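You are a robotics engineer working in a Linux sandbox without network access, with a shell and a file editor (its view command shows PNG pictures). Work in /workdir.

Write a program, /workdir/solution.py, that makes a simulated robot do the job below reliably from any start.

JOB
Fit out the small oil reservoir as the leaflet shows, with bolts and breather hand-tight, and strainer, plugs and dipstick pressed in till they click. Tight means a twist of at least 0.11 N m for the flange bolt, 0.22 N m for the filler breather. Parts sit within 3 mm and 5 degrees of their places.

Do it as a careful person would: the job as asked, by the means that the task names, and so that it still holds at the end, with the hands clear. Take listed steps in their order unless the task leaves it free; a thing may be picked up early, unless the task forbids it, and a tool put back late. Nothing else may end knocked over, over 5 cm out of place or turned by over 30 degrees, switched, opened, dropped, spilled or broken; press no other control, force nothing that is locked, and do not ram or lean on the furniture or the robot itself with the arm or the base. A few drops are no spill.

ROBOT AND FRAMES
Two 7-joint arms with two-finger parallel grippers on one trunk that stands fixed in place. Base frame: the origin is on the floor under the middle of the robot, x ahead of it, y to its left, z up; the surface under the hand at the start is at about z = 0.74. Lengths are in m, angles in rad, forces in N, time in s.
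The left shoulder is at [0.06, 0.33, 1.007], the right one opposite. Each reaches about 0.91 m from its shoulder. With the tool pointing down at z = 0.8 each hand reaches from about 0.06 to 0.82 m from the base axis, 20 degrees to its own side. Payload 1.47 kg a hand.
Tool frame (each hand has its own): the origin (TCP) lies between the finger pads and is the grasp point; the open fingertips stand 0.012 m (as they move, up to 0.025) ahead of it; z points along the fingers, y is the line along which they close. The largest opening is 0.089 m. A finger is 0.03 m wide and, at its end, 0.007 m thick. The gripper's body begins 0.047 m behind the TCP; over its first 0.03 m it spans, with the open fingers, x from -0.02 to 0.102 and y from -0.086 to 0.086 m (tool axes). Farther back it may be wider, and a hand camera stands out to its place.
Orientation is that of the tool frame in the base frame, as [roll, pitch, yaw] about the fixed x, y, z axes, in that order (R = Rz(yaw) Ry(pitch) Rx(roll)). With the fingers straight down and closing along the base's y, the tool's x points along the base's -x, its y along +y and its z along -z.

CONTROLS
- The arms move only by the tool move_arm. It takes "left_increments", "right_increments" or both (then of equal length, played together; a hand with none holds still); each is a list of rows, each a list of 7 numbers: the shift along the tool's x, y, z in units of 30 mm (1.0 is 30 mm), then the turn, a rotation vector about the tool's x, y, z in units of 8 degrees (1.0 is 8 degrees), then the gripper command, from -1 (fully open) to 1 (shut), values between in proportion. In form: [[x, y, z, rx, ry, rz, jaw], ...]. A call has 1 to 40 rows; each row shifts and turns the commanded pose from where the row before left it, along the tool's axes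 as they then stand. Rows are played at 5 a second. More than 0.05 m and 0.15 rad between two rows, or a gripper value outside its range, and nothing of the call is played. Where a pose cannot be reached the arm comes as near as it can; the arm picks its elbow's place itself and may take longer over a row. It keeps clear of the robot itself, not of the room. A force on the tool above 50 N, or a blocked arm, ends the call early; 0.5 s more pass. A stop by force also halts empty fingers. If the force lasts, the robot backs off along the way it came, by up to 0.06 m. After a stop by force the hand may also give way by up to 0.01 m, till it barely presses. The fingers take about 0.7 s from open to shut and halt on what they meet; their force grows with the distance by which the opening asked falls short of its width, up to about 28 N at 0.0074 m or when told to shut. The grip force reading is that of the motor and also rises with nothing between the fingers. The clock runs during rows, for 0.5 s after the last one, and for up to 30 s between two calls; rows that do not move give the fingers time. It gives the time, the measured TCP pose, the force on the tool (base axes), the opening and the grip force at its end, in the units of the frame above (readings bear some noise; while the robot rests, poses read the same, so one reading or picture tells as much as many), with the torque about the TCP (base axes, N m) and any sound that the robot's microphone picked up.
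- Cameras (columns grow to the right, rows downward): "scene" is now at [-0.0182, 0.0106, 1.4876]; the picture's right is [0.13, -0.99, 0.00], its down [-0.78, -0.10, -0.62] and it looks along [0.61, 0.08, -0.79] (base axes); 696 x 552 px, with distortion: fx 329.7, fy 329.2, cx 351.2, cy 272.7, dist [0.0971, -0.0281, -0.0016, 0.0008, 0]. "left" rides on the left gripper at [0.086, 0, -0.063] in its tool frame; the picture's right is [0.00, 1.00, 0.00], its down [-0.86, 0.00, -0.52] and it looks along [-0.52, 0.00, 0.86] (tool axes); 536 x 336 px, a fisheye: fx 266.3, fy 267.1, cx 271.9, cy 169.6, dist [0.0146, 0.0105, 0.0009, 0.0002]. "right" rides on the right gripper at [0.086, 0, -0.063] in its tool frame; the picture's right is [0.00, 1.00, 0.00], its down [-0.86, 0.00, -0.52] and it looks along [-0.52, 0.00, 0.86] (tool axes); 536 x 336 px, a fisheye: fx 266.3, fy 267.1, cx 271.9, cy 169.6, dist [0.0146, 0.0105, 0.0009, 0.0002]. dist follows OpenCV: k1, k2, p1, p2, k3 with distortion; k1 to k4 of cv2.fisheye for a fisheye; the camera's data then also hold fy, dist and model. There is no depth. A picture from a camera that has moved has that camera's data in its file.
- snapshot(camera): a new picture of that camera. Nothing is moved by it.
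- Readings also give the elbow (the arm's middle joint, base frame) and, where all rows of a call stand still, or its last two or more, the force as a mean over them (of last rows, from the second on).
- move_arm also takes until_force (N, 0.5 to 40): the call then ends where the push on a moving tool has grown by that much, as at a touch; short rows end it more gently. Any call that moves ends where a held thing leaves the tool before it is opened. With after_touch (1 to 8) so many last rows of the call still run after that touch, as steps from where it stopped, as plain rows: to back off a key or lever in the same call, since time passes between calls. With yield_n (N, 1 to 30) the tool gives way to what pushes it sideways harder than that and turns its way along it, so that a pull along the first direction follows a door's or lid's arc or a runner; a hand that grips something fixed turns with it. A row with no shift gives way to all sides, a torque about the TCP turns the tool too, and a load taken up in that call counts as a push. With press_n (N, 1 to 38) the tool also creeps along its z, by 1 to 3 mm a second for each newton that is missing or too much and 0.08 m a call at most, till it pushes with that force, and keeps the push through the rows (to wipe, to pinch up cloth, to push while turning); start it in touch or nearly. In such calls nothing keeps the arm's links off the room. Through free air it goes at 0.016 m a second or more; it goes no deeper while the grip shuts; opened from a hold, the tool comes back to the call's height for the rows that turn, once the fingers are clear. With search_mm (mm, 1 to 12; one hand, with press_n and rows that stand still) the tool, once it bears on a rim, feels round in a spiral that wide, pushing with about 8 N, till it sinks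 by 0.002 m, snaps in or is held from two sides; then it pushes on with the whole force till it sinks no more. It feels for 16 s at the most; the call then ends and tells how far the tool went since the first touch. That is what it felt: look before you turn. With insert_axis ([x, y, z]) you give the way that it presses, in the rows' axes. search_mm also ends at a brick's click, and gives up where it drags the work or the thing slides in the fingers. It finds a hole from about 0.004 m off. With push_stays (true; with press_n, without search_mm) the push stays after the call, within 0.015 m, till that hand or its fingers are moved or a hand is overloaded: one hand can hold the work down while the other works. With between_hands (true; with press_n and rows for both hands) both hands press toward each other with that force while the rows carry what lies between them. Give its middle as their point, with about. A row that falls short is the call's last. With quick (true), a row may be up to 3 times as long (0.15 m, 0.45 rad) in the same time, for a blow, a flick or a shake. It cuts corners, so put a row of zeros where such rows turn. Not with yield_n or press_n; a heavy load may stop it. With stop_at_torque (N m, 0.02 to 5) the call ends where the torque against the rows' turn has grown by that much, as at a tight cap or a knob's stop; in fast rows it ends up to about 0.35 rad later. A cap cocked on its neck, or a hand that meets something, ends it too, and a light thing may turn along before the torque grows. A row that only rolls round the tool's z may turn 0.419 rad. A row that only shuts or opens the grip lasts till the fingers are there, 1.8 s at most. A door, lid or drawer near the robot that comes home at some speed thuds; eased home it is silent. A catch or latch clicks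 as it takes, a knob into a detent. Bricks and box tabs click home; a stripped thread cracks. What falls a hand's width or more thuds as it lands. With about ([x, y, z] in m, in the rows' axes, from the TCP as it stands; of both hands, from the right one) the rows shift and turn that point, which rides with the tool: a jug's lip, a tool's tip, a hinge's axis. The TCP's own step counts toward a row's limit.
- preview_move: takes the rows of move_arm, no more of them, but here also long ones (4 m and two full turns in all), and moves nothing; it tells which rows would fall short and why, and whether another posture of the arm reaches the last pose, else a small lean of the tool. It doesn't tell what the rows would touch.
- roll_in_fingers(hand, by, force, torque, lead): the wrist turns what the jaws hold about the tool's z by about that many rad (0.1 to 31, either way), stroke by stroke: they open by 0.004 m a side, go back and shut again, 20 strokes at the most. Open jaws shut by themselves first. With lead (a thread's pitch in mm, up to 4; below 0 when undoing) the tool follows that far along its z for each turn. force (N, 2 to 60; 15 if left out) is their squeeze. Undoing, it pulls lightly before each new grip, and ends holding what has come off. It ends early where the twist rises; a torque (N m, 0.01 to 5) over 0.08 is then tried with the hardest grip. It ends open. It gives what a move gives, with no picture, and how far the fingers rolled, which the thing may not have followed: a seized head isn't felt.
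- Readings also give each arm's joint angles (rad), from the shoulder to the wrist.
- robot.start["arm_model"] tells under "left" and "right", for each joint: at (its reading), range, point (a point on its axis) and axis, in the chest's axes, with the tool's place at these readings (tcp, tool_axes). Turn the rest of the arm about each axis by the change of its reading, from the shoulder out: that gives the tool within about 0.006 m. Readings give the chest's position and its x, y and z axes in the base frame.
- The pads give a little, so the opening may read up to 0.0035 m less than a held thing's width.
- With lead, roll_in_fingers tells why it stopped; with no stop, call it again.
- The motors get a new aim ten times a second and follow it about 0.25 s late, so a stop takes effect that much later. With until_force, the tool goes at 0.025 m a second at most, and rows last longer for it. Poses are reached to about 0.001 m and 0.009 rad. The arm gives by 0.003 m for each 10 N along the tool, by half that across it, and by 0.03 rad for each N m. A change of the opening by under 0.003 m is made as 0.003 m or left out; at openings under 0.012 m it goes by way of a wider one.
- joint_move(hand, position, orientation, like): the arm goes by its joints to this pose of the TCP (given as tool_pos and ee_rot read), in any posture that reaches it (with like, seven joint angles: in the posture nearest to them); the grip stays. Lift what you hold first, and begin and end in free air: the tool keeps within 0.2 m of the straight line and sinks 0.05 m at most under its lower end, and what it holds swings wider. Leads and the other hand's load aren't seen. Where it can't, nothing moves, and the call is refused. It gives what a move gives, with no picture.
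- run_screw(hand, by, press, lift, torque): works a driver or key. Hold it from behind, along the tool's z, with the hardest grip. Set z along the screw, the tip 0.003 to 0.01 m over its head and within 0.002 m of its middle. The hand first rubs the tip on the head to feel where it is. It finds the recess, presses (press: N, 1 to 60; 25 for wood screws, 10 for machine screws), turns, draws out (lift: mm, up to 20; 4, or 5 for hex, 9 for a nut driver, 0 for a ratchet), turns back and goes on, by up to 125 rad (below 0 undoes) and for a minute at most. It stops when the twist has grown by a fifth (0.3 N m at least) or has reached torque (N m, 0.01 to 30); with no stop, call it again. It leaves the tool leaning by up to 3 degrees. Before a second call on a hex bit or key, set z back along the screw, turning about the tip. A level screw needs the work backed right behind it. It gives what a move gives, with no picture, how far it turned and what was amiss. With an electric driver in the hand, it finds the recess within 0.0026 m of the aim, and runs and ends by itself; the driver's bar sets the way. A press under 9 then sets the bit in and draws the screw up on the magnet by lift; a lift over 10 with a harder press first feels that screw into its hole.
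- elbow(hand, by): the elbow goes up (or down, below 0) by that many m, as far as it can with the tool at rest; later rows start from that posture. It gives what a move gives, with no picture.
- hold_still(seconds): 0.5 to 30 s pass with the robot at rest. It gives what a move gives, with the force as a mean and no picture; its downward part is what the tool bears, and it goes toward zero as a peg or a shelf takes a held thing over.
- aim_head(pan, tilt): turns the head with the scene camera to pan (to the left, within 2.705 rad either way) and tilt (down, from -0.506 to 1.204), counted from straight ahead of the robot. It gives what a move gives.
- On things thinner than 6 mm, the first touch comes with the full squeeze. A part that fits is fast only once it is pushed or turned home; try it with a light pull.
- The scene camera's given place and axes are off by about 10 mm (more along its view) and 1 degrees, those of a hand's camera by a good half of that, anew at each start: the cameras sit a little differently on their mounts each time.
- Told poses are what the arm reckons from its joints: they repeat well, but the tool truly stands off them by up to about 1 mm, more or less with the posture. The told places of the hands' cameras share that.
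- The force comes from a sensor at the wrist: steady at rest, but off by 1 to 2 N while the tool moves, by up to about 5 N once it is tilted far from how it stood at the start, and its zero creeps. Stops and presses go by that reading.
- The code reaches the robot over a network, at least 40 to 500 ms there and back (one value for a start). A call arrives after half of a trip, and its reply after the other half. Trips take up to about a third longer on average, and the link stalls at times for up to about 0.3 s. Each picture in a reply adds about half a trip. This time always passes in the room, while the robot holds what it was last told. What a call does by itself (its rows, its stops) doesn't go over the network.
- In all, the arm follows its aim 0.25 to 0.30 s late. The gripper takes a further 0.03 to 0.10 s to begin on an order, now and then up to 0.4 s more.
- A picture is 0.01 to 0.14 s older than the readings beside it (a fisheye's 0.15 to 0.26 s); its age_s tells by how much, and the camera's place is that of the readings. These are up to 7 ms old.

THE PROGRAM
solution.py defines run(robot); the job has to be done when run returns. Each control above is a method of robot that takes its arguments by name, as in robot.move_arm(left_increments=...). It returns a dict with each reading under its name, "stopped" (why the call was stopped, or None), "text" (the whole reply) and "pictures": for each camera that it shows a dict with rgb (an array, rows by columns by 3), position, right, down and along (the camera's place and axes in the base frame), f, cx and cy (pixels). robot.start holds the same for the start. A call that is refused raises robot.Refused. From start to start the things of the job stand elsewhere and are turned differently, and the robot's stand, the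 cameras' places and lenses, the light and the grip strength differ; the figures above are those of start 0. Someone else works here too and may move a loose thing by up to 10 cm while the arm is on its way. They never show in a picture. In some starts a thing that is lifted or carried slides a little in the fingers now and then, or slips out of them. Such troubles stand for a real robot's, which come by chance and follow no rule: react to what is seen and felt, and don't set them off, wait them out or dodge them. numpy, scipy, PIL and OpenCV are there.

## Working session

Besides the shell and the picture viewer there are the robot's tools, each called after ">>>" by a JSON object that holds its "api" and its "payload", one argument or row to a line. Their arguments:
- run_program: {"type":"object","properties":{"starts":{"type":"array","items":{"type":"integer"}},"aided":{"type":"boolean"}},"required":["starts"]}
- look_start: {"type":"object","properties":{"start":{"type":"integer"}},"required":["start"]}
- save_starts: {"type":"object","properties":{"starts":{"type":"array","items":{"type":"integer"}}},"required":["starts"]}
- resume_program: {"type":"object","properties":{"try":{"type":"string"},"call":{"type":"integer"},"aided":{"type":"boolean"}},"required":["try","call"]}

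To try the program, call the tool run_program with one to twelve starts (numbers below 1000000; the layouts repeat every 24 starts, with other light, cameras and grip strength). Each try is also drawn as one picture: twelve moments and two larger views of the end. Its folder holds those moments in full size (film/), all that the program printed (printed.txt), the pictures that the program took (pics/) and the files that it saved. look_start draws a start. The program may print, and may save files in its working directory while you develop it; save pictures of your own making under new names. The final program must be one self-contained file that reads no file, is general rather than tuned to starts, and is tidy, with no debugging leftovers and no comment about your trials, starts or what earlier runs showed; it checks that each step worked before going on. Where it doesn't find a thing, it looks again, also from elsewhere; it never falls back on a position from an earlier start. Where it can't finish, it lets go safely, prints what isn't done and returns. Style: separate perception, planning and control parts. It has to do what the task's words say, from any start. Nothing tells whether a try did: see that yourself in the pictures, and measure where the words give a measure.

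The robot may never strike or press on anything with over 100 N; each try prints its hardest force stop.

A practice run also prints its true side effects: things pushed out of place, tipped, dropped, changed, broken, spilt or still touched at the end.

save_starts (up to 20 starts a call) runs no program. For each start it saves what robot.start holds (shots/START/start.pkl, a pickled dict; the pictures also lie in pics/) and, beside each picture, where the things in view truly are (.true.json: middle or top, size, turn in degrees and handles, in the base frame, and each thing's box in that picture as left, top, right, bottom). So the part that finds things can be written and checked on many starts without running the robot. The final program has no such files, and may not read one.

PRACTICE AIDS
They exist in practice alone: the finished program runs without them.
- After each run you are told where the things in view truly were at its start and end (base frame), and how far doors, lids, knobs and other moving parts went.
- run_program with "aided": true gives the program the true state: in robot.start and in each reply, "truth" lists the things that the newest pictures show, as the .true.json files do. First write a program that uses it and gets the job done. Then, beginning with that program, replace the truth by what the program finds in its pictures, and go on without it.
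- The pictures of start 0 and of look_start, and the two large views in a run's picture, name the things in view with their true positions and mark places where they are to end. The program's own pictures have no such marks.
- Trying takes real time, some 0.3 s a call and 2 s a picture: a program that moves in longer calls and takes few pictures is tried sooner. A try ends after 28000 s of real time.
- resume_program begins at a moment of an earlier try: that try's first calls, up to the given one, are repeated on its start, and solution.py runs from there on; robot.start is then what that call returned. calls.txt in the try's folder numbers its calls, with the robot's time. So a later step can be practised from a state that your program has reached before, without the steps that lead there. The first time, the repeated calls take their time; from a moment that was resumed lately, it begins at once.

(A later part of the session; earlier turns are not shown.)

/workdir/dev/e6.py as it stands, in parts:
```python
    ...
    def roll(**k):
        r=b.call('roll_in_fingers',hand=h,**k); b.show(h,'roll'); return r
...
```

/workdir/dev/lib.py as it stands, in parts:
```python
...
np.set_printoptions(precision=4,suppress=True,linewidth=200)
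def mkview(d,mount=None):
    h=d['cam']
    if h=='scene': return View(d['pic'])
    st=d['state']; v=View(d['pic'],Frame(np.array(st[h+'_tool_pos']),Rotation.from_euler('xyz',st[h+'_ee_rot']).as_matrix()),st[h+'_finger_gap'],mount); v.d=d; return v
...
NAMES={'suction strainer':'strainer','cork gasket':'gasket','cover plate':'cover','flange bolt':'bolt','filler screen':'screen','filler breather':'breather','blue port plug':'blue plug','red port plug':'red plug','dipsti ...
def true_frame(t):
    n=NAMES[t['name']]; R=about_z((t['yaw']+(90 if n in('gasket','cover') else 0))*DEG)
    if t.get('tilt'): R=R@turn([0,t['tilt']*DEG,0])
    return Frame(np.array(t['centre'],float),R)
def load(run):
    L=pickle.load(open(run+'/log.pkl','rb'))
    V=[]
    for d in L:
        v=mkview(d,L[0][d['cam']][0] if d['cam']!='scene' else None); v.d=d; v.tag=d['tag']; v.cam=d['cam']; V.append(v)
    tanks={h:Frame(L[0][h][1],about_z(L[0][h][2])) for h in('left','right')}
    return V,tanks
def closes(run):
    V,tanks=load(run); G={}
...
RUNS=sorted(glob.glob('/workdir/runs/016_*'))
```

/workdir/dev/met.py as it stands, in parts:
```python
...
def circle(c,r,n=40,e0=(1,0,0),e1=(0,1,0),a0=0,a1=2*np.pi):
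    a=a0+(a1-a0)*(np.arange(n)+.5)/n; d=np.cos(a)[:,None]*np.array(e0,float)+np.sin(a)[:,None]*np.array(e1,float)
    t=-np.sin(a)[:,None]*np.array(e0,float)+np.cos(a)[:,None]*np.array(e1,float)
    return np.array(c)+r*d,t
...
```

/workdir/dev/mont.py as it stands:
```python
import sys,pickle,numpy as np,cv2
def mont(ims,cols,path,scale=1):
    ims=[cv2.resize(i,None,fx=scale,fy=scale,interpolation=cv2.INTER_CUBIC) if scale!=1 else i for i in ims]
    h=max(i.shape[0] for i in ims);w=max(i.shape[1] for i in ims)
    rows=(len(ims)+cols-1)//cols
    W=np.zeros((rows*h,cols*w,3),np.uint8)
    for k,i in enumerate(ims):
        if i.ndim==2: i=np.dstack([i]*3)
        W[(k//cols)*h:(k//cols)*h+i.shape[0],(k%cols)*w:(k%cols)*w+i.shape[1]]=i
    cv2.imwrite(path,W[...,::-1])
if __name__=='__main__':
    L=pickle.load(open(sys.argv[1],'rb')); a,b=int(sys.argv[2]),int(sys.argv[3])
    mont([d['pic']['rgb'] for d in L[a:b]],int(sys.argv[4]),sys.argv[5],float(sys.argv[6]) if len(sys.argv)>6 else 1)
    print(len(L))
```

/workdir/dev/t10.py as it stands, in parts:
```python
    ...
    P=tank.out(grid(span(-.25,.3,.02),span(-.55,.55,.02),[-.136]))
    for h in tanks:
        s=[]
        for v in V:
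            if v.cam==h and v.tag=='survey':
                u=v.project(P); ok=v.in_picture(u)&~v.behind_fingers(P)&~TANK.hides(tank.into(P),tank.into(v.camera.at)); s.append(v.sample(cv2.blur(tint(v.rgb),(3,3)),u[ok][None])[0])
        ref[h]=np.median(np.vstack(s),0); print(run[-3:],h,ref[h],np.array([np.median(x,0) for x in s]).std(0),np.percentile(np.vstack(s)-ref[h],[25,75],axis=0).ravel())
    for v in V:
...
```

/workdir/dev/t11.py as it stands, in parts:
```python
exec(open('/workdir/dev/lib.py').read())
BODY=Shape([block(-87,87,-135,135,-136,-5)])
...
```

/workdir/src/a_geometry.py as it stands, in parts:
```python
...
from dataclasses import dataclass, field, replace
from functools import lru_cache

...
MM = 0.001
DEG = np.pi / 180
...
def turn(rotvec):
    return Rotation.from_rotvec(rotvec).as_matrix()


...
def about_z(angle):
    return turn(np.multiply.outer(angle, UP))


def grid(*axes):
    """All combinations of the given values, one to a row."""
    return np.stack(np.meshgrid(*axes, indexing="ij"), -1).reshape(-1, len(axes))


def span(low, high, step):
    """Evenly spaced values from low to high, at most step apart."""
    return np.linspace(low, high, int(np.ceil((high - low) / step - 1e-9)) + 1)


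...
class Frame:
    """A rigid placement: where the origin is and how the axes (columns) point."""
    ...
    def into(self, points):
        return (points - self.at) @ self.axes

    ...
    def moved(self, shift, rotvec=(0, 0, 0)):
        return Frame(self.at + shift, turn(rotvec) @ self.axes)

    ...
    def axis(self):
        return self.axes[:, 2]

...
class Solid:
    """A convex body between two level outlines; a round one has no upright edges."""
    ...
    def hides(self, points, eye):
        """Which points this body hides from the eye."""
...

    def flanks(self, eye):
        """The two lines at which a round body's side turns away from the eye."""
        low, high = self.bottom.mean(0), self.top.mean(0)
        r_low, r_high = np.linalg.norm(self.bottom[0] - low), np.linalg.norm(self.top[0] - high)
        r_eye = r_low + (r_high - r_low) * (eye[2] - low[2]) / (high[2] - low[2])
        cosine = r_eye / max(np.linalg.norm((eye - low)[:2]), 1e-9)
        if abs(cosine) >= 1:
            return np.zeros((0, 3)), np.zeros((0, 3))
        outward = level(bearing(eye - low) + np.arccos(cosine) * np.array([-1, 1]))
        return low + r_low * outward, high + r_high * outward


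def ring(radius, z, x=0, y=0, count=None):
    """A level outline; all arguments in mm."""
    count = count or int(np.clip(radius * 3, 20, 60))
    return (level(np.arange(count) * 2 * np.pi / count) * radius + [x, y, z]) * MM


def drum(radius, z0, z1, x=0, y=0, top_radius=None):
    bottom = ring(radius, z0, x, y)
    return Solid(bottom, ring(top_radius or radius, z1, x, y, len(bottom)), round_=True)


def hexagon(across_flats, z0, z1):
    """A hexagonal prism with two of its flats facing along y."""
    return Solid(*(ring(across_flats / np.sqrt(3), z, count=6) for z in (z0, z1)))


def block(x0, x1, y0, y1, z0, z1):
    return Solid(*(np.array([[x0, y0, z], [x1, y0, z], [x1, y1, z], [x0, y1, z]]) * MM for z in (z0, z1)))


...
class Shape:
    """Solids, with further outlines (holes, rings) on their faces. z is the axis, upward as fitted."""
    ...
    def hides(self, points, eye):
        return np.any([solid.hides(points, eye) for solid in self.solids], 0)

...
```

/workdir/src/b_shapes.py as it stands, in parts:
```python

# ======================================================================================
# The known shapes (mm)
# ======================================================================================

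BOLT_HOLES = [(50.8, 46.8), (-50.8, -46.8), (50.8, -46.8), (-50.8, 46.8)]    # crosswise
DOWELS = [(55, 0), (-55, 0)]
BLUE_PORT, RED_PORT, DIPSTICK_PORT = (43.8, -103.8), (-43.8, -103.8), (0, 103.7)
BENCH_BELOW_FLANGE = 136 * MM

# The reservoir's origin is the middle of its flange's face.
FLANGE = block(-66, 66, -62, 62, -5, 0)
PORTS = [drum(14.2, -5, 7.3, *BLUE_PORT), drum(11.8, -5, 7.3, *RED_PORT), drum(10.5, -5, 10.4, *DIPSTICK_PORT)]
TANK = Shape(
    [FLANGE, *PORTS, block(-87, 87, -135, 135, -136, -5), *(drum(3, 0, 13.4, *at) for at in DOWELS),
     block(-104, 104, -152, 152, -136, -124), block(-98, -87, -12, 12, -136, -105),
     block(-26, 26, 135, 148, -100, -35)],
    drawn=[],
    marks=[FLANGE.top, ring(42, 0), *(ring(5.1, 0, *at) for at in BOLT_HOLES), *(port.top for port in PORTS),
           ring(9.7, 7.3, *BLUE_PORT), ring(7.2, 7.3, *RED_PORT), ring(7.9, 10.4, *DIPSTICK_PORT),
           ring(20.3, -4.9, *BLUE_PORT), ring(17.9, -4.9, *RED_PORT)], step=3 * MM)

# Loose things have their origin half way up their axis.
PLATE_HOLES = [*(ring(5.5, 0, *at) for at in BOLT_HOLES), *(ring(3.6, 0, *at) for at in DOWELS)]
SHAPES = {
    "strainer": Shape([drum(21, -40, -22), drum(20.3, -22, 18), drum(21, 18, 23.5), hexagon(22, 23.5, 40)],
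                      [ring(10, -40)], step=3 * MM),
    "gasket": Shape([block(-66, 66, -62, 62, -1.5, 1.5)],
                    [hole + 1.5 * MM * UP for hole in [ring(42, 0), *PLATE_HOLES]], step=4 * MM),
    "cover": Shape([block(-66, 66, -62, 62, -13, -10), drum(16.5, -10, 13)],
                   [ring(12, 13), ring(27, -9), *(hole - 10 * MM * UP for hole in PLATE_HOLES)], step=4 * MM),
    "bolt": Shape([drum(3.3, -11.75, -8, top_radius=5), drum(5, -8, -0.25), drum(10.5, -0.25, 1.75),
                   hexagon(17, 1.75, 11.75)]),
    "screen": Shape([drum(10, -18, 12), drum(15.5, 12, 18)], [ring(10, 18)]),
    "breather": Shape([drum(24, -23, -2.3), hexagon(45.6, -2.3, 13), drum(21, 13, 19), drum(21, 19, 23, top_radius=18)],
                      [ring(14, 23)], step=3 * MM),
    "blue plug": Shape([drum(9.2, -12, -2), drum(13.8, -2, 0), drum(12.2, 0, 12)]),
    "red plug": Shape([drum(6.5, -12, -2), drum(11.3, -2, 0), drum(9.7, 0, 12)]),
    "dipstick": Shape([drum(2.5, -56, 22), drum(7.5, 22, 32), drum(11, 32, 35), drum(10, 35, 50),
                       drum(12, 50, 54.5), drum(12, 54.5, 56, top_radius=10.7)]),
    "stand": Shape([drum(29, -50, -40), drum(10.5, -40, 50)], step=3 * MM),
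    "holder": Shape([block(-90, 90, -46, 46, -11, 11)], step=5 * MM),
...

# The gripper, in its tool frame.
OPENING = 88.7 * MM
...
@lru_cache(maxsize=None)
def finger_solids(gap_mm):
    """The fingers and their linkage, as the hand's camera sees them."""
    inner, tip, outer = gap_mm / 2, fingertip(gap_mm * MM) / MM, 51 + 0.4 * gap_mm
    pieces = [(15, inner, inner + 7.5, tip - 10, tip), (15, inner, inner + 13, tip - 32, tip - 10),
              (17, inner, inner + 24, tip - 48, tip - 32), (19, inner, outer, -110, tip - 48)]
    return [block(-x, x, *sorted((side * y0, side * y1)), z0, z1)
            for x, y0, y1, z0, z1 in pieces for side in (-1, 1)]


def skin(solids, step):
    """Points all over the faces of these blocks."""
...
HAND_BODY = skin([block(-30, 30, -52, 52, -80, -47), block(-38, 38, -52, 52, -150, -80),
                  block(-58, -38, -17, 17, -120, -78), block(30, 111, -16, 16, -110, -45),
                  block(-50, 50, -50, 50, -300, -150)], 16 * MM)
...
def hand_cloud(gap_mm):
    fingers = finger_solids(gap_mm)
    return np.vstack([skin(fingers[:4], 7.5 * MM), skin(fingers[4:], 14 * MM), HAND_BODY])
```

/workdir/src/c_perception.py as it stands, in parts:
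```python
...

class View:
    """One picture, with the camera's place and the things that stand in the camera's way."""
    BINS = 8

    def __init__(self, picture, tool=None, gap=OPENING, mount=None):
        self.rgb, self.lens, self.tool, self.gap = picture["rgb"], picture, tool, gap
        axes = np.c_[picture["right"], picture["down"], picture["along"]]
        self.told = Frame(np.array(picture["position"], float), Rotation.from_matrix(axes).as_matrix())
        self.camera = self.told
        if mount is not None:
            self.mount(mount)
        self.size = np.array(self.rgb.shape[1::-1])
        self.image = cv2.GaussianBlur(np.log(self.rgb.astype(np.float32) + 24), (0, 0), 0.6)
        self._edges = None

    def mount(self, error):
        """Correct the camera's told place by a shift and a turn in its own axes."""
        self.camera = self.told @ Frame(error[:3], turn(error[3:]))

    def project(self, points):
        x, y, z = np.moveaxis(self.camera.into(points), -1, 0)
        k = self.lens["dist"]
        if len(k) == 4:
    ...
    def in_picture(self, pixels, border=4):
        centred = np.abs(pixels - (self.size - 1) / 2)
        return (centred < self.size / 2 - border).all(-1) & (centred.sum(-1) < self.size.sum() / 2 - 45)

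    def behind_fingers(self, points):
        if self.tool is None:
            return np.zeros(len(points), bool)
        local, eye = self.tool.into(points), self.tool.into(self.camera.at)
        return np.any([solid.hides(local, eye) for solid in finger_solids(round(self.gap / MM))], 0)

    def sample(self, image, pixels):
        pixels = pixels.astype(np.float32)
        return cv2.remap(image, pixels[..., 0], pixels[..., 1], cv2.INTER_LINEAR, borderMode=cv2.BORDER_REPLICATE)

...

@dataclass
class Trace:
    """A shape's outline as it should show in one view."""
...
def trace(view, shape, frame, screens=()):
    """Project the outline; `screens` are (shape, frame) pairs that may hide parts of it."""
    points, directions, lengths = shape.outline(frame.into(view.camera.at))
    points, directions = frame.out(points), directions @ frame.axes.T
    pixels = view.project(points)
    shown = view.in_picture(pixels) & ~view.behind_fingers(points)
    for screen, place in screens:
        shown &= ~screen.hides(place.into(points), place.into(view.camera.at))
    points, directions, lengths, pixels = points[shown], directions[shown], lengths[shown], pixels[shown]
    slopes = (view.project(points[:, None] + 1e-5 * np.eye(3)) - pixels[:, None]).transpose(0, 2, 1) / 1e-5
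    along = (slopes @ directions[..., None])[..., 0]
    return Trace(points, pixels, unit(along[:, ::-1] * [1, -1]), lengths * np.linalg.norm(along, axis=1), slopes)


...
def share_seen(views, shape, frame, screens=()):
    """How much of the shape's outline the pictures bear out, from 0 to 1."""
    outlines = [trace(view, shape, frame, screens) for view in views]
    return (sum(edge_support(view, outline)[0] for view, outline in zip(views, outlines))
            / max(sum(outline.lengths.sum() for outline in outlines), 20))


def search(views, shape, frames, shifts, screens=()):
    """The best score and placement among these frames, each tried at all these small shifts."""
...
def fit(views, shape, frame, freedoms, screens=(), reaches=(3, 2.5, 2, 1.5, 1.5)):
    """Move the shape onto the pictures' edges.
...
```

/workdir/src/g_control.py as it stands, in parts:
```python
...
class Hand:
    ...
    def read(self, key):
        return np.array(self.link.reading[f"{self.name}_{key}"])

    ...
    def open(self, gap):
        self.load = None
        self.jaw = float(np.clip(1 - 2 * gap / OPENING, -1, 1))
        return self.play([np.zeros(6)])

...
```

View /workdir/tmp/m.png

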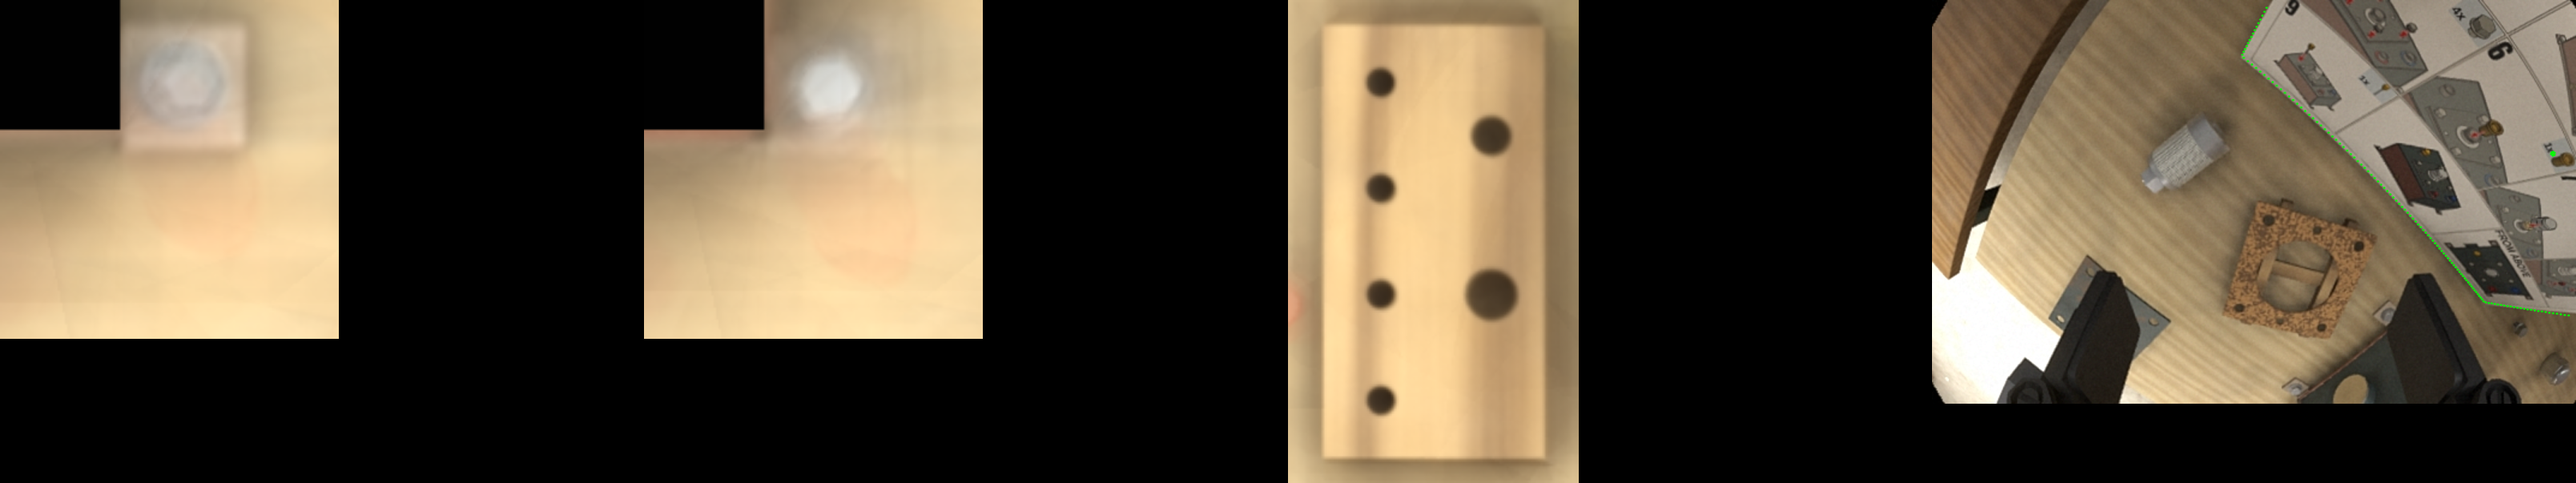

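```bash
cd /workdir && python3 - <<'EOF'
p='src/b_shapes.py'; s=open(p).read()
b=s.index('# The gripper, in its')
s='''

# ======================================================================================
# The known shapes (their measures in mm)
# ======================================================================================

BOLT_HOLES = [(50.8, 46.8), (-50.8, -46.8), (50.8, -46.8), (-50.8, 46.8)]    # crosswise
DOWELS = [(55, 0), (-55, 0)]
BLUE_PORT, RED_PORT, DIPSTICK_PORT = (43.8, -103.8), (-43.8, -103.8), (0, 103.7)
BENCH_BELOW_FLANGE = 136 * MM

# The reservoir's origin is the middle of its flange's face.
FLANGE = block(-66, 66, -62, 62, -5, 0)
PORTS = [drum(14.2, -5, 7.3, *BLUE_PORT), drum(11.8, -5, 7.3, *RED_PORT), drum(10.5, -5, 10.4, *DIPSTICK_PORT)]
FEET = [solid for x in (-77.5, 77.5) for y in (-148, 148)
        for solid in (block(x - 13, x + 13, y - 13, y + 13, -136, -132), drum(9, -132, -124, x, y))]
TANK = Shape(
    [FLANGE, *PORTS, *FEET, *(drum(3, 0, 13.4, *at) for at in DOWELS), block(-88, 88, -135, 135, -136, -5),
     block(-99, -88, -12, 12, -136, -105), block(-26, 26, 135, 148, -100, -35)],
    drawn=[],
    marks=[FLANGE.top, ring(42, 0), *(ring(5.1, 0, *at) for at in BOLT_HOLES), *(port.top for port in PORTS),
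           ring(9.7, 7.3, *BLUE_PORT), ring(7.2, 7.3, *RED_PORT), ring(7.9, 10.4, *DIPSTICK_PORT),
           ring(20.3, -4.9, *BLUE_PORT), ring(17.9, -4.9, *RED_PORT)], step=3 * MM)


@dataclass(frozen=True, eq=False)
class Kind:
    """A sort of loose thing. Its origin is half way up its axis."""
    name: str
    shape: Shape
    tint: tuple                         # how its colour differs from the bench's, see View.tints
    painted: slice = field(default_factory=lambda: slice(None))     # the solids that have this colour
    period: float = 0                   # the turn about its axis after which it looks the same; 0 if round
    tilts: tuple = (0,)                 # of its axis, in the ways that it can rest
    lift: float = 0                     # how high it stands on its own support

    @property
    def paint(self):
        return np.vstack([solid.corners for solid in self.shape.solids[self.painted]])

    @property
    def anchor(self):
        """The middle of its painted part."""
        return (self.paint.min(0) + self.paint.max(0)) / 2


def plate_holes(z):
    return [*(ring(5.5, z, *at) for at in BOLT_HOLES), *(ring(3.6, z, *at) for at in DOWELS)]


def plug(name, tint, shank, collar, knob):
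    return Kind(name, Shape([drum(shank, -12, -2.3), drum(collar, -2.3, 0), drum(knob, 0, 12)]), tint,
                tilts=(0, 97.6 * DEG, np.pi))


def leaflet_slice(z0, z1):
    """A layer of the leaflet, which leans back on its prop."""
    return Solid(*(block(-210, 210, -96.5 + 0.504 * (z + 132.5), 96.5, z, z + 1).bottom for z in (z0, z1)))


STEEL = (-0.34, 0.09)
STRAINER = Kind("strainer", Shape([drum(21, -40, -22), drum(20.3, -22, 18), drum(21, 18, 23.5), hexagon(22, 23.5, 40)],
                                  [ring(10, -40)], step=3 * MM), STEEL, period=60 * DEG, tilts=(0, 90 * DEG, np.pi))
GASKET = Kind("gasket", Shape([block(-66, 66, -62, 62, -1.5, 1.5)], [ring(42, 1.5), *plate_holes(1.5)], step=4 * MM),
              (0.26, 0.03), period=np.pi, lift=14 * MM)
COVER = Kind("cover", Shape([block(-66, 66, -62, 62, -13, -10), drum(16.5, -10, 13)],
                            [ring(12, 13), ring(27, -9), *plate_holes(-10)], step=4 * MM), STEEL, slice(1), np.pi)
BOLT = Kind("bolt", Shape([drum(3.3, -11.75, -8, top_radius=5), drum(5, -8, -0.25), drum(10.5, -0.25, 1.75),
                           hexagon(17, 1.75, 11.75)]), STEEL, slice(2, 4), 60 * DEG, (0, 101 * DEG, np.pi))
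SCREEN = Kind("screen", Shape([drum(10, -18, 10.5), drum(15.5, 10.5, 18)], [ring(10, 18)]), (0.6, -0.41),
              tilts=(0, 79 * DEG, np.pi))
BREATHER = Kind("breather", Shape([drum(24, -23, -2.3), hexagon(45.6, -2.3, 13), drum(21, 13, 19),
                                   drum(21, 19, 23, top_radius=18)], [ring(14, 23)], step=3 * MM),
                STEEL, slice(1, 4), 60 * DEG, (0, 90 * DEG, np.pi))
BLUE_PLUG = plug("blue plug", (-1.35, 0.26), 9.2, 13.8, 12.2)
RED_PLUG = plug("red plug", (0.95, 1.1), 6.5, 11.3, 9.7)
DIPSTICK = Kind("dipstick", Shape([drum(2.5, -56, 22), drum(7.5, 22, 32), drum(11, 32, 35), drum(10, 35, 50),
                                   drum(12, 50, 54.5), drum(12, 54.5, 56, top_radius=10.7)]),
                (0.93, -0.9), slice(2, 6), tilts=(0, 87 * DEG), lift=12 * MM)
STAND = Kind("dipstick stand", Shape([drum(29, -50, -40), drum(10.5, -40, 50)], step=3 * MM), STEEL, slice(1))
HOLDER = Kind("holder", Shape([block(-90, 90, -46, 46, -11, 11)],
                              [*(ring(6, 11, x, -22) for x in (-66, -22, 22, 66)), ring(8.3, 11, -44, 24),
                               ring(10.8, 11, 22, 24)], step=5 * MM), (0.085, -0.012), period=2 * np.pi)
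REST = Kind("gasket rest", Shape([block(-72, 72, 26, 40, -7, 7), block(-72, 72, -40, -26, -7, 7),
                                  block(-9, 9, -26, 26, -7, -2)]), HOLDER.tint)
LEAFLET = Kind("leaflet", Shape([block(-210, 210, -95, -50, -132.5, -132), *map(leaflet_slice, *np.add.outer(
    [0, 26.5], np.arange(-132.5, 132, 26.5)))], drawn=[], step=10 * MM, marks=[np.array(
        [[-210, -96.5, -132.5], [210, -96.5, -132.5], [210, 37, 132.5], [-210, 37, 132.5]]) * MM]),
    STEEL, slice(1), 2 * np.pi)

'''+s[b:]
open(p,'w').write(s)

p='src/a_geometry.py'; s=open(p).read()
s=s.replace('''    def flanks(self, eye):''','''    def faces(self):
        """The outlines of its faces, with points enough to be drawn through a fisheye."""
        sides = np.stack([self.bottom, np.roll(self.bottom, -1, 0), np.roll(self.top, -1, 0), self.top], 1)
        steps = np.arange(0, 1, 1 if self.round else 1 / 8)[:, None]
        return [(corners[:, :, None] + steps * (np.roll(corners, -1, 1) - corners)[:, :, None]).reshape(len(corners), -1, 3)
                for corners in (sides, np.array([self.bottom, self.top]))]

    def flanks(self, eye):''')
s=s.replace("from functools import lru_cache","from functools import cached_property, lru_cache")
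open(p,'w').write(s)

p='src/c_perception.py'; s=open(p).read()
a=s.index('class View'); b=s.index('    def mount(')
s=s[:a]+'''class View:
    """One picture, with the camera's place and the things that stand in the camera's way."""
    BINS = 8

    def __init__(self, picture, tool=None, gap=OPENING, mount=np.zeros(6), bench_tint=(0, 0)):
        self.rgb, self.lens, self.tool, self.bench_tint = picture["rgb"], picture, tool, bench_tint
        axes = np.c_[picture["right"], picture["down"], picture["along"]]
        self.told = Frame(np.array(picture["position"], float), Rotation.from_matrix(axes).as_matrix())
        self.fingers = [] if tool is None else [(fingers(round(gap / MM)), tool)]
        self.size = np.array(self.rgb.shape[1::-1])
        self.image = cv2.GaussianBlur(np.log(self.rgb.astype(np.float32) + 24), (0, 0), 0.6)
        self.tank = None        # where this view alone shows the reservoir
        self.mount(mount)

'''+s[b:]
s=s.replace('''turn(error[3:]))

    def project''','''turn(error[3:]))
        self.silhouettes = {}

    def project''')
a=s.index('    def behind_fingers'); b=s.index('@dataclass\nclass Trace')
s=s[:a]+'''    def silhouette(self, shape, frame):
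        """The pixels that this thing covers."""
        if (shape, frame) not in self.silhouettes:
            mask = np.zeros(self.size[::-1], np.uint8)
            for faces in (frame.out(faces) for solid in shape.solids for faces in solid.faces()):
                ahead = (self.camera.into(faces)[..., 2] > 0).any(1)
                for face in np.round(self.project(faces[ahead]).clip(-4000, 4000)).astype(np.int32):
                    cv2.fillPoly(mask, [face], 1)
            self.silhouettes[shape, frame] = mask
        return self.silhouettes[shape, frame]

    def shows(self, points, screens=()):
        """The points' pixels, and which are in plain view; `screens` are (shape, frame) pairs."""
        pixels = self.project(points)
        shown = self.in_picture(pixels)
        u, v = np.where(shown[:, None], pixels + 0.5, 0).astype(int).T
        for shape, frame in [*self.fingers, *screens]:
            behind = shown & (self.silhouette(shape, frame)[v, u] > 0)
            if behind.any():
                shown[behind] = ~shape.hides(frame.into(points[behind]), frame.into(self.camera.at))
        return pixels, shown

    def sample(self, image, pixels):
        pixels = np.atleast_3d(pixels.T).T.astype(np.float32) if pixels.ndim == 2 else pixels.astype(np.float32)
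        return cv2.remap(image, pixels[..., 0], pixels[..., 1], cv2.INTER_LINEAR, borderMode=cv2.BORDER_REPLICATE)

    @cached_property
    def tints(self):
        """Each pixel's colour regardless of brightness: red against blue, and both against green."""
        red, green, blue = np.moveaxis(cv2.GaussianBlur(np.log(self.rgb.astype(np.float32) + 8), (0, 0), 0.7), 2, 0)
        return np.dstack([red - blue, red + blue - 2 * green])

    def likeness(self, tint):
        """How much each pixel differs from the bench in the way of this tint, from 0 to 1."""
        tint = np.array(tint) / np.dot(tint, tint)
        along, across = np.moveaxis((self.tints - self.bench_tint) @ np.array([tint, tint[::-1] * [-1, 1]]).T, 2, 0)
        return ((along / 0.8).clip(0, 1) * (3 - along).clip(0, 1)
                * np.exp(-(across / (0.12 + 0.25 * along.clip(0))) ** 2)).astype(np.float32)

    @cached_property
    def edges(self):
        """For each of BINS directions, how clear an edge across it is at each pixel (0 to 1)."""
        gx, gy = (cv2.Sobel(self.image, -1, *order, scale=1 / 8) for order in ((1, 0), (0, 1)))
        slopes = [np.sqrt(((np.cos(a) * gx + np.sin(a) * gy) ** 2).mean(2), dtype=np.float32)
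                  for a in np.arange(self.BINS) * np.pi / self.BINS]
        clear = [np.maximum(slope - 0.9 * slopes[i - self.BINS // 2] - 0.008, 0) for i, slope in enumerate(slopes)]
        return np.array([cv2.GaussianBlur(c / (c + 0.025), (0, 0), 0.7) for c in clear])


'''+s[b:]
s=s.replace('''        pixels = np.atleast_3d(pixels.T).T.astype(np.float32) if pixels.ndim == 2 else pixels.astype(np.float32)
''','''        pixels = pixels.astype(np.float32)
''')
a=s.index('    pixels = view.project(points)\n    shown = view.in'); b=s.index('    points, directions, lengths, pixels =')
s=s[:a]+'    pixels, shown = view.shows(points, screens)\n'+s[b:]
s=s.replace('''    """Project the outline; `screens` are (shape, frame) pairs that may hide parts of it."""\n''','')
open(p,'w').write(s)
p='src/b_shapes.py'; s=open(p).read()
s=s.replace('def finger_solids(gap_mm):','def fingers(gap_mm):').replace('''    return [block(-x, x, *sorted((side * y0, side * y1)), z0, z1)
            for x, y0, y1, z0, z1 in pieces for side in (-1, 1)]''','''    return Shape([block(-x, x, *sorted((side * y0, side * y1)), z0, z1)
                  for x, y0, y1, z0, z1 in pieces for side in (-1, 1)], step=0.1)''').replace('''    fingers = finger_solids(gap_mm)
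    return np.vstack([skin(fingers[:4], 7.5 * MM), skin(fingers[4:], 14 * MM), HAND_BODY])''','''    pieces = fingers(gap_mm).solids
    return np.vstack([skin(pieces[:4], 7.5 * MM), skin(pieces[4:], 14 * MM), HAND_BODY])''')
open(p,'w').write(s)
EOF
cat > src/d_finding.py <<'EOF'


def bench_tint(views, tank):
    """The colour of the bench round the reservoir, as this camera shows it."""
    points = tank.out(grid(span(-0.22, 0.22, 0.01), span(-0.45, 0.45, 0.01), [-BENCH_BELOW_FLANGE]))
    tints = []
    for view in views:
        pixels, shown = view.shows(points, [(TANK, tank)])
        tints.append(view.sample(view.tints, pixels[None])[0, shown])
    return np.median(np.vstack(tints), 0)


def resting(kind, tilts, step):
    """The frames in which the thing can rest with these tilts, its anchor over the origin."""
    def angles(period):
        return span(0, period, step)[:-1] if period else [0]

    frames = []
    for tilt in tilts:
        for azimuth, spin in grid(angles(2 * np.pi if np.sin(tilt) > 0.01 else 0), angles(kind.period)):
            axes = about_z(azimuth) @ turn([0, tilt, 0]) @ about_z(spin)
            height = -(kind.shape.corners @ axes[2]).min() + (0 if tilt else kind.lift)
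            frames.append(Frame(np.r_[-(axes @ kind.anchor)[:2], height], axes))
    return frames


class BenchMap:
    """Views laid together on level planes, to find things by their colours."""
    CELL, COARSE = 2 * MM, 4

    def __init__(self, views, low, high):
        self.views, self.low = views, np.array(low[:2])
        self.size = self.COARSE * np.ceil((np.array(high[:2]) - self.low) / self.CELL / self.COARSE).astype(int)
        self.coarse = [low[k] + self.CELL * (np.arange(0, self.size[k], self.COARSE) + (self.COARSE - 1) / 2) for k in (0, 1)]

    def place(self, cells):
        return self.low + self.CELL * np.asarray(cells)

    def fuse(self, images, z, screens):
        """The weighted mean of one image for each view on this plane, and where it is known."""
        points = grid(*self.coarse, [z]).reshape(*(self.size // self.COARSE), 3)
        total = weight = 0
        for view, image in zip(self.views, images):
            covered = cv2.dilate(np.max([view.silhouette(*screen) for screen in [*view.fingers, *screens]], 0), np.ones((4, 4)))
            pixels, rays = view.project(points), view.camera.at - points
            trust = view.in_picture(pixels) * (0.3 * rays[..., 2].clip(0) / (rays ** 2).sum(2)) ** 3
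            u, v, trust = cv2.split(cv2.resize(np.dstack([pixels, trust]).astype(np.float32), self.size[::-1]))
            trust = trust * (cv2.remap(covered, u, v, cv2.INTER_NEAREST, borderValue=1) == 0)
            total, weight = total + trust * cv2.remap(image, u, v, cv2.INTER_LINEAR), weight + trust
        return total / (weight + 1e-9), (weight > 0.06).astype(np.float32)

    def outline(self, z, screens):
        """The corners of the bench's top."""
        plain = [np.float32(np.abs((view.tints - view.bench_tint) / [0.1, 0.045]).max(2) < 1) for view in self.views]
        share, known = self.fuse(plain, z, screens)
        top = cv2.morphologyEx(np.uint8(share * known > 0.6), cv2.MORPH_OPEN, np.ones((9, 9)))
        labels = ndimage.label(top)[0]
        areas = np.bincount(labels.ravel())
        cells = np.argwhere(top & (areas[labels] > 0.25 * areas[1:].max()))
        return self.place(cv2.convexHull(cells)[:, 0])

    def mask(self, outline):
        cells = np.round((outline - self.low) / self.CELL).astype(np.int32)
        return cv2.fillConvexPoly(np.zeros(self.size, np.float32), cells[:, ::-1].copy(), 1)

    def stencil(self, kind, frame):
        """The thing's painted part from above, and a band round it."""
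        reach = int(np.linalg.norm(frame.out(kind.paint)[:, :2], axis=1).max() / self.CELL) + 8
        inside = np.zeros((2 * reach + 1,) * 2, np.float32)
        for solid in kind.shape.solids[kind.painted]:
            cells = np.round(frame.out(solid.corners)[:, 1::-1] / self.CELL + reach).astype(np.int32)
            cv2.fillConvexPoly(inside, cv2.convexHull(cells), 1)
        apart = ndimage.distance_transform_edt(inside == 0)
        return inside, np.float32((apart > 1.5) & (apart < 6))

    def spot(self, kind, z, screens, outline, count):
        """The likeliest places of the thing on a top at this height, as (score, frame), the best first."""
        images, allowed = [view.likeness(kind.tint) for view in self.views], self.mask(outline)
        radius = np.linalg.norm((kind.paint - kind.anchor)[:, :2], axis=1).max()
        frames, scores, planes = resting(kind, kind.tilts, min(60 * DEG, 9 * MM / radius)), [], {}
        for frame in frames:
            height = round((frame.out(kind.anchor)[2] + frame.out(kind.paint)[:, 2].max()) / 2 / 0.004) * 0.004
            if height not in planes:
                like, known = self.fuse(images, z + height, screens)
                planes[height] = like * known * allowed, known * allowed
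            inside, band = self.stencil(kind, frame)
            means = [cv2.filter2D(planes[height][0], -1, part, borderType=cv2.BORDER_CONSTANT)
                     / np.maximum(cv2.filter2D(planes[height][1], -1, part, borderType=cv2.BORDER_CONSTANT), least * part.sum())
                     for part, least in ((inside, 0.75), (band, 0.3))]
            scores.append(means[0] - means[1])
        best, which = np.max(scores, 0), np.argmax(scores, 0)
        found = []
        while len(found) < count and best.max() > 0.2:
            cell = np.unravel_index(best.argmax(), best.shape)
            found.append((best[cell], frames[which[cell]].moved(np.r_[self.place(cell), z])))
            cv2.circle(best, (int(cell[1]), int(cell[0])), int(1.5 * min(radius, 0.06) / self.CELL), 0, -1)
        return found


def best_views(views, point, screens, count):
    """The nearest views that show this point."""
    showing = [view for view in views if view.shows(point[None], screens)[1][0]]
    return sorted(showing, key=lambda view: np.linalg.norm(view.camera.at - point))[:count]


def refine(kind, views, frame, screens, doubt=2 * MM):
    """Fit a resting thing closely. One that stands on an end is kept plumb."""
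    lean = 0.06 if np.sin(frame.tilt) > 0.01 else 0
    return fit(views, kind.shape, frame, np.diag([doubt, doubt, doubt / 2, lean, lean, 0.06]), screens)


def merit(views, shape, frame, screens):
    return search(views, shape, [frame], np.zeros((1, 3)), screens)[0]


def recognise(kind, views, frames, reach, lifts, screens):
    """The best fit of the thing from these starting frames, shifted sideways by up to `reach` and up by `lifts`."""
    pixel = min(np.linalg.norm(view.camera.at - frames[0].at) / view.lens["f"] for view in views)
    shifts = grid(*[span(-reach, reach, max(1.6 * pixel, reach / 10))] * 2, lifts)
    tries = sorted((search(views, kind.shape, [frame], shifts, screens) for frame in frames), key=lambda found: -found[0])
    rivals = {round(frame.tilt / (25 * DEG)): frame for _, frame in tries[::-1]}
    fits = [refine(kind, views, frame, screens) for frame in {*rivals.values(), *(frame for _, frame in tries[:3])}]
    return max(fits, key=lambda frame: merit(views, kind.shape, frame, screens))


def starting_frames(kind, rough, z, tilts=None):
    """The ways in which the thing may rest on a top at height z, given its rough frame."""
    anchor = rough.out(kind.anchor)
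    if len(kind.tilts) > 1:
        return [frame.moved(np.r_[anchor[:2], z]) for frame in resting(kind, tilts or kind.tilts, 15 * DEG)]
    radius = np.linalg.norm((kind.paint - kind.anchor)[:, :2], axis=1).max()
    if not kind.period:
        return [rough]
    yaws = np.add.outer(span(-6, 6, 1.5) * MM / radius, np.arange(0, kind.period - 0.1, np.pi / 2)).ravel()
    return [Frame(anchor, about_z(yaw) @ rough.axes) @ Frame(-kind.anchor) for yaw in yaws]
EOF
python3 - <<'EOF'
p='/workdir/dev/lib.py'; s=open(p).read()
s=s.replace("def mkview(d,mount=None):","def mkview(d,mount=np.zeros(6)):").replace("if d['cam']!='scene' else None)","if d['cam']!='scene' else np.zeros(6))")
s=s.replace("    return V,tanks\n","""    for h in tanks:
        bt=bench_tint([v for v in V if v.cam==h and v.tag=='tank'],tanks[h])
        for v in V:
            if v.cam==h: v.bench_tint=bt
    return V,tanks
""",1)
s+="""KINDS={'strainer':STRAINER,'gasket':GASKET,'cover':COVER,'bolt':BOLT,'screen':SCREEN,'breather':BREATHER,'blue plug':BLUE_PLUG,'red plug':RED_PLUG,'dipstick':DIPSTICK,'stand':STAND,'holder':HOLDER,'rest':REST,'leaflet':LEAFLET}
SHAPES={k:v.shape for k,v in KINDS.items()}
"""
open(p,'w').write(s)
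EOF
cat > dev/t12.py <<'EOF'
exec(open('/workdir/dev/lib.py').read())
cv2.setNumThreads(1)
for run in RUNS[int(sys.argv[1])::int(sys.argv[2])]:
    V,tanks=load(run); tank=tanks['right']; S=[v for v in V if v.tag=='survey']; t0=time.time()
    T={}
    for v in V[::-1]:
        if not v.tag.startswith('close'):
            for t in v.d['truth']:
                if t['name'] in NAMES: T[NAMES[t['name']],*np.round(t['centre'][:2],2)]=t
    z=tank.at[2]-.136; M=BenchMap(S,tank.at-[.32,.64,0],tank.at+[.38,.64,0]); screens=[(TANK,tank)]; outline=M.outline(z,screens)
    out=[]
    for n in('leaflet','dipstick','gasket','cover','holder','stand','strainer','breather','screen','blue plug','red plug','bolt'):
        k=KINDS[n]; N=4 if n=='bolt' else 1; t1=time.time()
        C=M.spot(k,z,screens,outline if n!='leaflet' else cv2.convexHull(np.float32(np.vstack([outline,tank.at[:2]+[[.38,.6],[.38,-.6]]])))[:,0],N+2); t2=time.time(); R=[]
        for c,f in C:
            vs=best_views(S,f.out(k.anchor)+[0,0,.01],screens,3)
            if not vs: continue
            g=recognise(k,vs,starting_frames(k,f,z),.006 if k.shape.radius<.06 else .01,[0],screens); R.append((c,share_seen(vs,k.shape,g,screens),g))
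        R.sort(key=lambda r:-r[0]-r[1]); s=''
        for i,(c,e,g) in enumerate(R):
            t=min([t for kk,t in T.items() if kk[0]==n] or [{'centre':[9,9,9],'tilt':0}],key=lambda t:np.linalg.norm(t['centre']-g.at)); d=np.linalg.norm(t['centre']-g.at)*1e3
            s+=(' | ' if i==N else ' ')+'%.2f/%.2f:%s%s'%(c,e,'%.0f'%d if d<99 else 'x','' if abs(t['tilt']-g.tilt/DEG)<8 or i>=N else '!T')
        out.append(n[:4]+s); screens+=[(k.shape,g) for _,_,g in R[:N]]
    print(run[-3:],round(time.time()-t0),'; '.join(out),flush=True)
EOF
export OMP_NUM_THREADS=1 OPENBLAS_NUM_THREADS=1; (python3 dev/t12.py 0 6 & python3 dev/t12.py 1 6; wait)
```

```text
101 24 leaf 0.37/0.77:2 | 0.36/0.61:x 0.26/0.45:86; dips 0.72/0.48:2 | 0.52/0.27:x 0.36/0.23:10; gask 0.58/0.53:1 | 0.24/0.19:x; cove 0.71/0.68:1 | 0.27/0.12:x 0.22/0.11:x; hold 0.46/0.35:6 | 0.33/0.12:x 0.28/0.13:x; stan 0.75/0.58:2 | 0.56/0.21:92 0.49/0.23:x; stra 0.74/0.47:1 | 0.54/0.25:x 0.45/0.26:x; brea 0.75/0.43:1 | 0.53/0.27:x 0.56/0.14:x; scre 0.79/0.58:1 | 0.21/0.29:30; blue 0.86/0.71:2; red  0.80/0.62:1; bolt 0.85/0.39:1 0.81/0.42:1 0.75/0.42:2 0.64/0.34:1 | 0.52/0.32:70 0.51/0.22:80
100 24 leaf 0.35/0.62:1 | 0.28/0.53:x 0.29/0.27:x; dips 0.68/0.52:1 | 0.49/0.33:5 0.49/0.28:x; gask 0.62/0.51:1 | 0.25/0.23:x; cove 0.68/0.66:0; hold 0.52/0.63:1 | 0.36/0.16:x 0.26/0.11:x; stan 0.57/0.24:x | 0.51/0.20:x; stra 0.56/0.20:x!T | 0.52/0.23:x 0.50/0.15:x; brea 0.54/0.31:x!T | 0.52/0.13:x 0.51/0.10:x; scre 0.84/0.63:1 | 0.28/0.31:28; blue 0.78/0.68:2; red  0.79/0.66:2 | 0.20/0.34:6; bolt 0.85/0.40:1 0.82/0.39:1 0.78/0.39:2 0.75/0.35:2 | 0.56/0.41:x 0.61/0.34:x
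111 23 leaf 0.44/0.79:4 | 0.33/0.56:77 0.30/0.42:93; dips 0.64/0.50:1 | 0.43/0.32:15 0.42/0.32:20; gask 0.57/0.51:1 | 0.29/0.17:x 0.20/0.12:x; cove 0.67/0.66:1 | 0.21/0.11:x 0.20/0.11:x; hold 0.48/0.63:1 | 0.30/0.12:x 0.27/0.12:x; stan 0.60/0.23:x | 0.53/0.20:x; stra 0.83/0.43:2 | 0.59/0.18:x 0.44/0.18:30; brea 0.56/0.16:x!T | 0.55/0.16:x 0.56/0.12:x; scre 0.46/0.65:1; blue 0.79/0.64:1!T; red  0.80/0.68:1 | 0.22/0.53:7; bolt 0.72/0.49:2 0.66/0.49:1 0.69/0.40:1 0.67/0.40:1 | 0.52/0.28:x 0.53/0.17:x
107 23 leaf 0.39/0.79:1 | 0.29/0.64:78 0.25/0.43:x; dips 0.62/0.52:3 | 0.43/0.26:x 0.41/0.25:16; gask 0.63/0.55:0 | 0.21/0.24:x; cove 0.66/0.62:1 | 0.22/0.17:x 0.22/0.10:x; hold 0.47/0.67:0 | 0.25/0.11:x 0.24/0.08:x; stan 0.77/0.58:2 | 0.64/0.21:x 0.54/0.28:x; stra 0.83/0.45:1 | 0.73/0.26:x 0.43/0.33:21; brea 0.82/0.40:1 | 0.47/0.13:x 0.45/0.11:x; scre 0.75/0.64:1 | 0.21/0.23:23; blue 0.82/0.71:1; red  0.77/0.59:1; bolt 0.80/0.42:1 0.76/0.40:1 0.65/0.39:1 0.67/0.37:1 | 0.42/0.21:67 0.44/0.19:x
```

```bash
cd /workdir && cat > dev/t13.py <<'EOF'
exec(open('/workdir/dev/lib.py').read())
ims=[]
for run in [RUNS[0],RUNS[7]]:
    V,tanks=load(run); tank=tanks['right']; S=[v for v in V if v.tag=='survey']
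    z=tank.at[2]-.136; M=BenchMap(S,tank.at-[.32,.64,0],tank.at+[.38,.64,0]); screens=[(TANK,tank)]; outline=M.outline(z,screens); m=M.mask(outline)
    for h in(.008,.036):
        l,k=M.fuse([v.likeness(STEEL) for v in S],z+h,screens); ims.append(np.uint8(np.dstack([l*k,l*k*m,(1-k)*.6+.2*m])*255)[::-1,::-1])
mont(ims,2,'tmp/m.png',1.4)
EOF
python3 dev/t13.py
```

```text
(no output)
```

View /workdir/tmp/m.png

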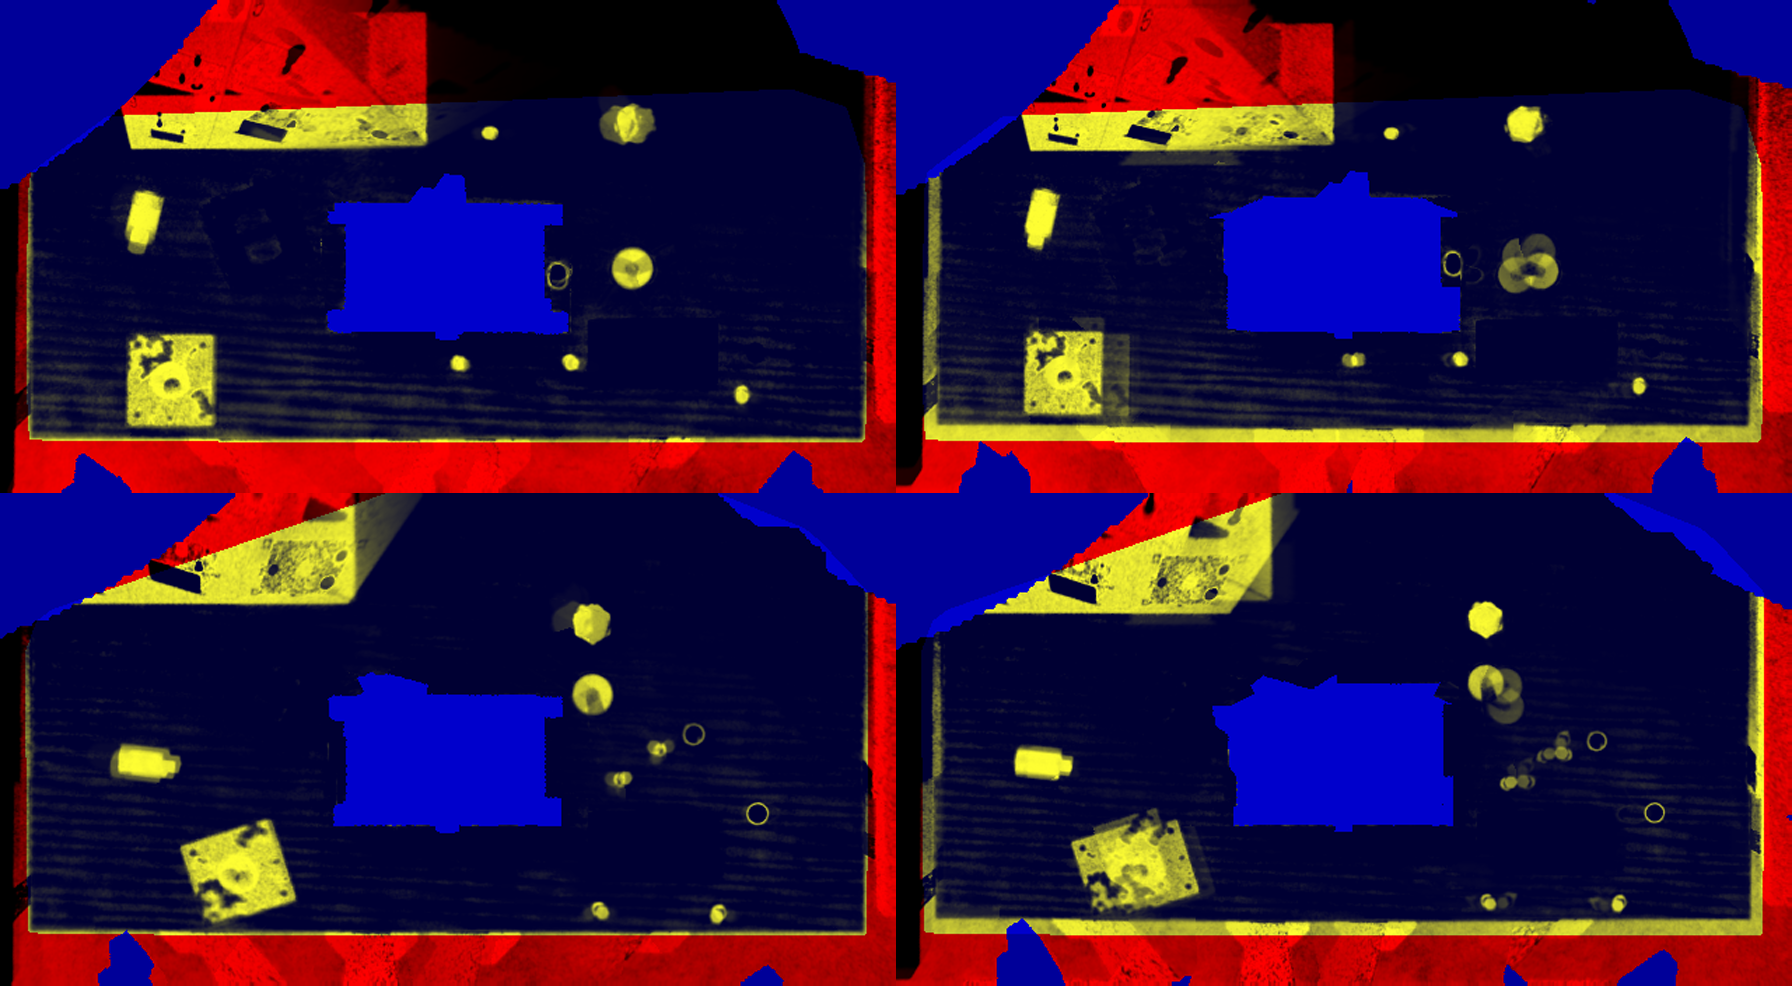

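```bash
cd /workdir && cat > dev/t13.py <<'EOF'
exec(open('/workdir/dev/lib.py').read())
ims=[]
for run in [RUNS[0],RUNS[7]]:
    V,tanks=load(run); tank=tanks['right']; S=[v for v in V if v.tag=='survey']
    T={NAMES.get(t['name']):t for v in V for t in v.d['truth']}
    z=tank.at[2]-.136; M=BenchMap(S,tank.at-[.32,.64,0],tank.at+[.38,.64,0]); screens=[(TANK,tank)]; outline=M.outline(z,screens); m=M.mask(outline)
    screens+=[(SHAPES[n],true_frame(T[n])) for n in('leaflet','dipstick','gasket','cover','holder')]
    l,k=M.fuse([v.likeness(STEEL) for v in S],z+.008,screens); ims.append(np.uint8(np.dstack([l*k,l*k*m,(1-k)*.6+.2*m])*255)[::-1,::-1])
    print([(round(c,2),f.at) for c,f in M.spot(STAND,z,screens,outline,5)],T['stand']['centre'])
    a,k=M.fuse([v.tints[...,0]-v.bench_tint[0] for v in S],z,screens);b,k=M.fuse([v.tints[...,1]-v.bench_tint[1] for v in S],z,screens); ims.append(np.uint8(np.clip(np.dstack([128+a*600,128+b*1500,128-a*600]),0,255))[::-1,::-1])
mont(ims,2,'tmp/m.png',1.2)
EOF
python3 dev/t13.py
```

```text
[(np.float32(0.75), array([ 0.6199, -0.2741,  0.79  ])), (np.float32(0.57), array([0.6979, 0.4219, 0.79  ])), (np.float32(0.51), array([ 0.8259, -0.2721,  0.79  ])), (np.float32(0.21), array([ 0.4999, -0.1981,  0.79  ])), (np.float32(0.21), array([0.6559, 0.4279, 0.79  ]))] [0.618, -0.275, 0.79]
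[(np.float32(0.69), array([ 0.6646, -0.3184,  0.7899])), (np.float32(0.6), array([ 0.7666, -0.3144,  0.7899])), (np.float32(0.53), array([0.5686, 0.3296, 0.7899])), (np.float32(0.26), array([0.5646, 0.2876, 0.7899])), (np.float32(0.2), array([ 0.3346, -0.5004,  0.7899]))] [0.664, -0.317, 0.79]
```

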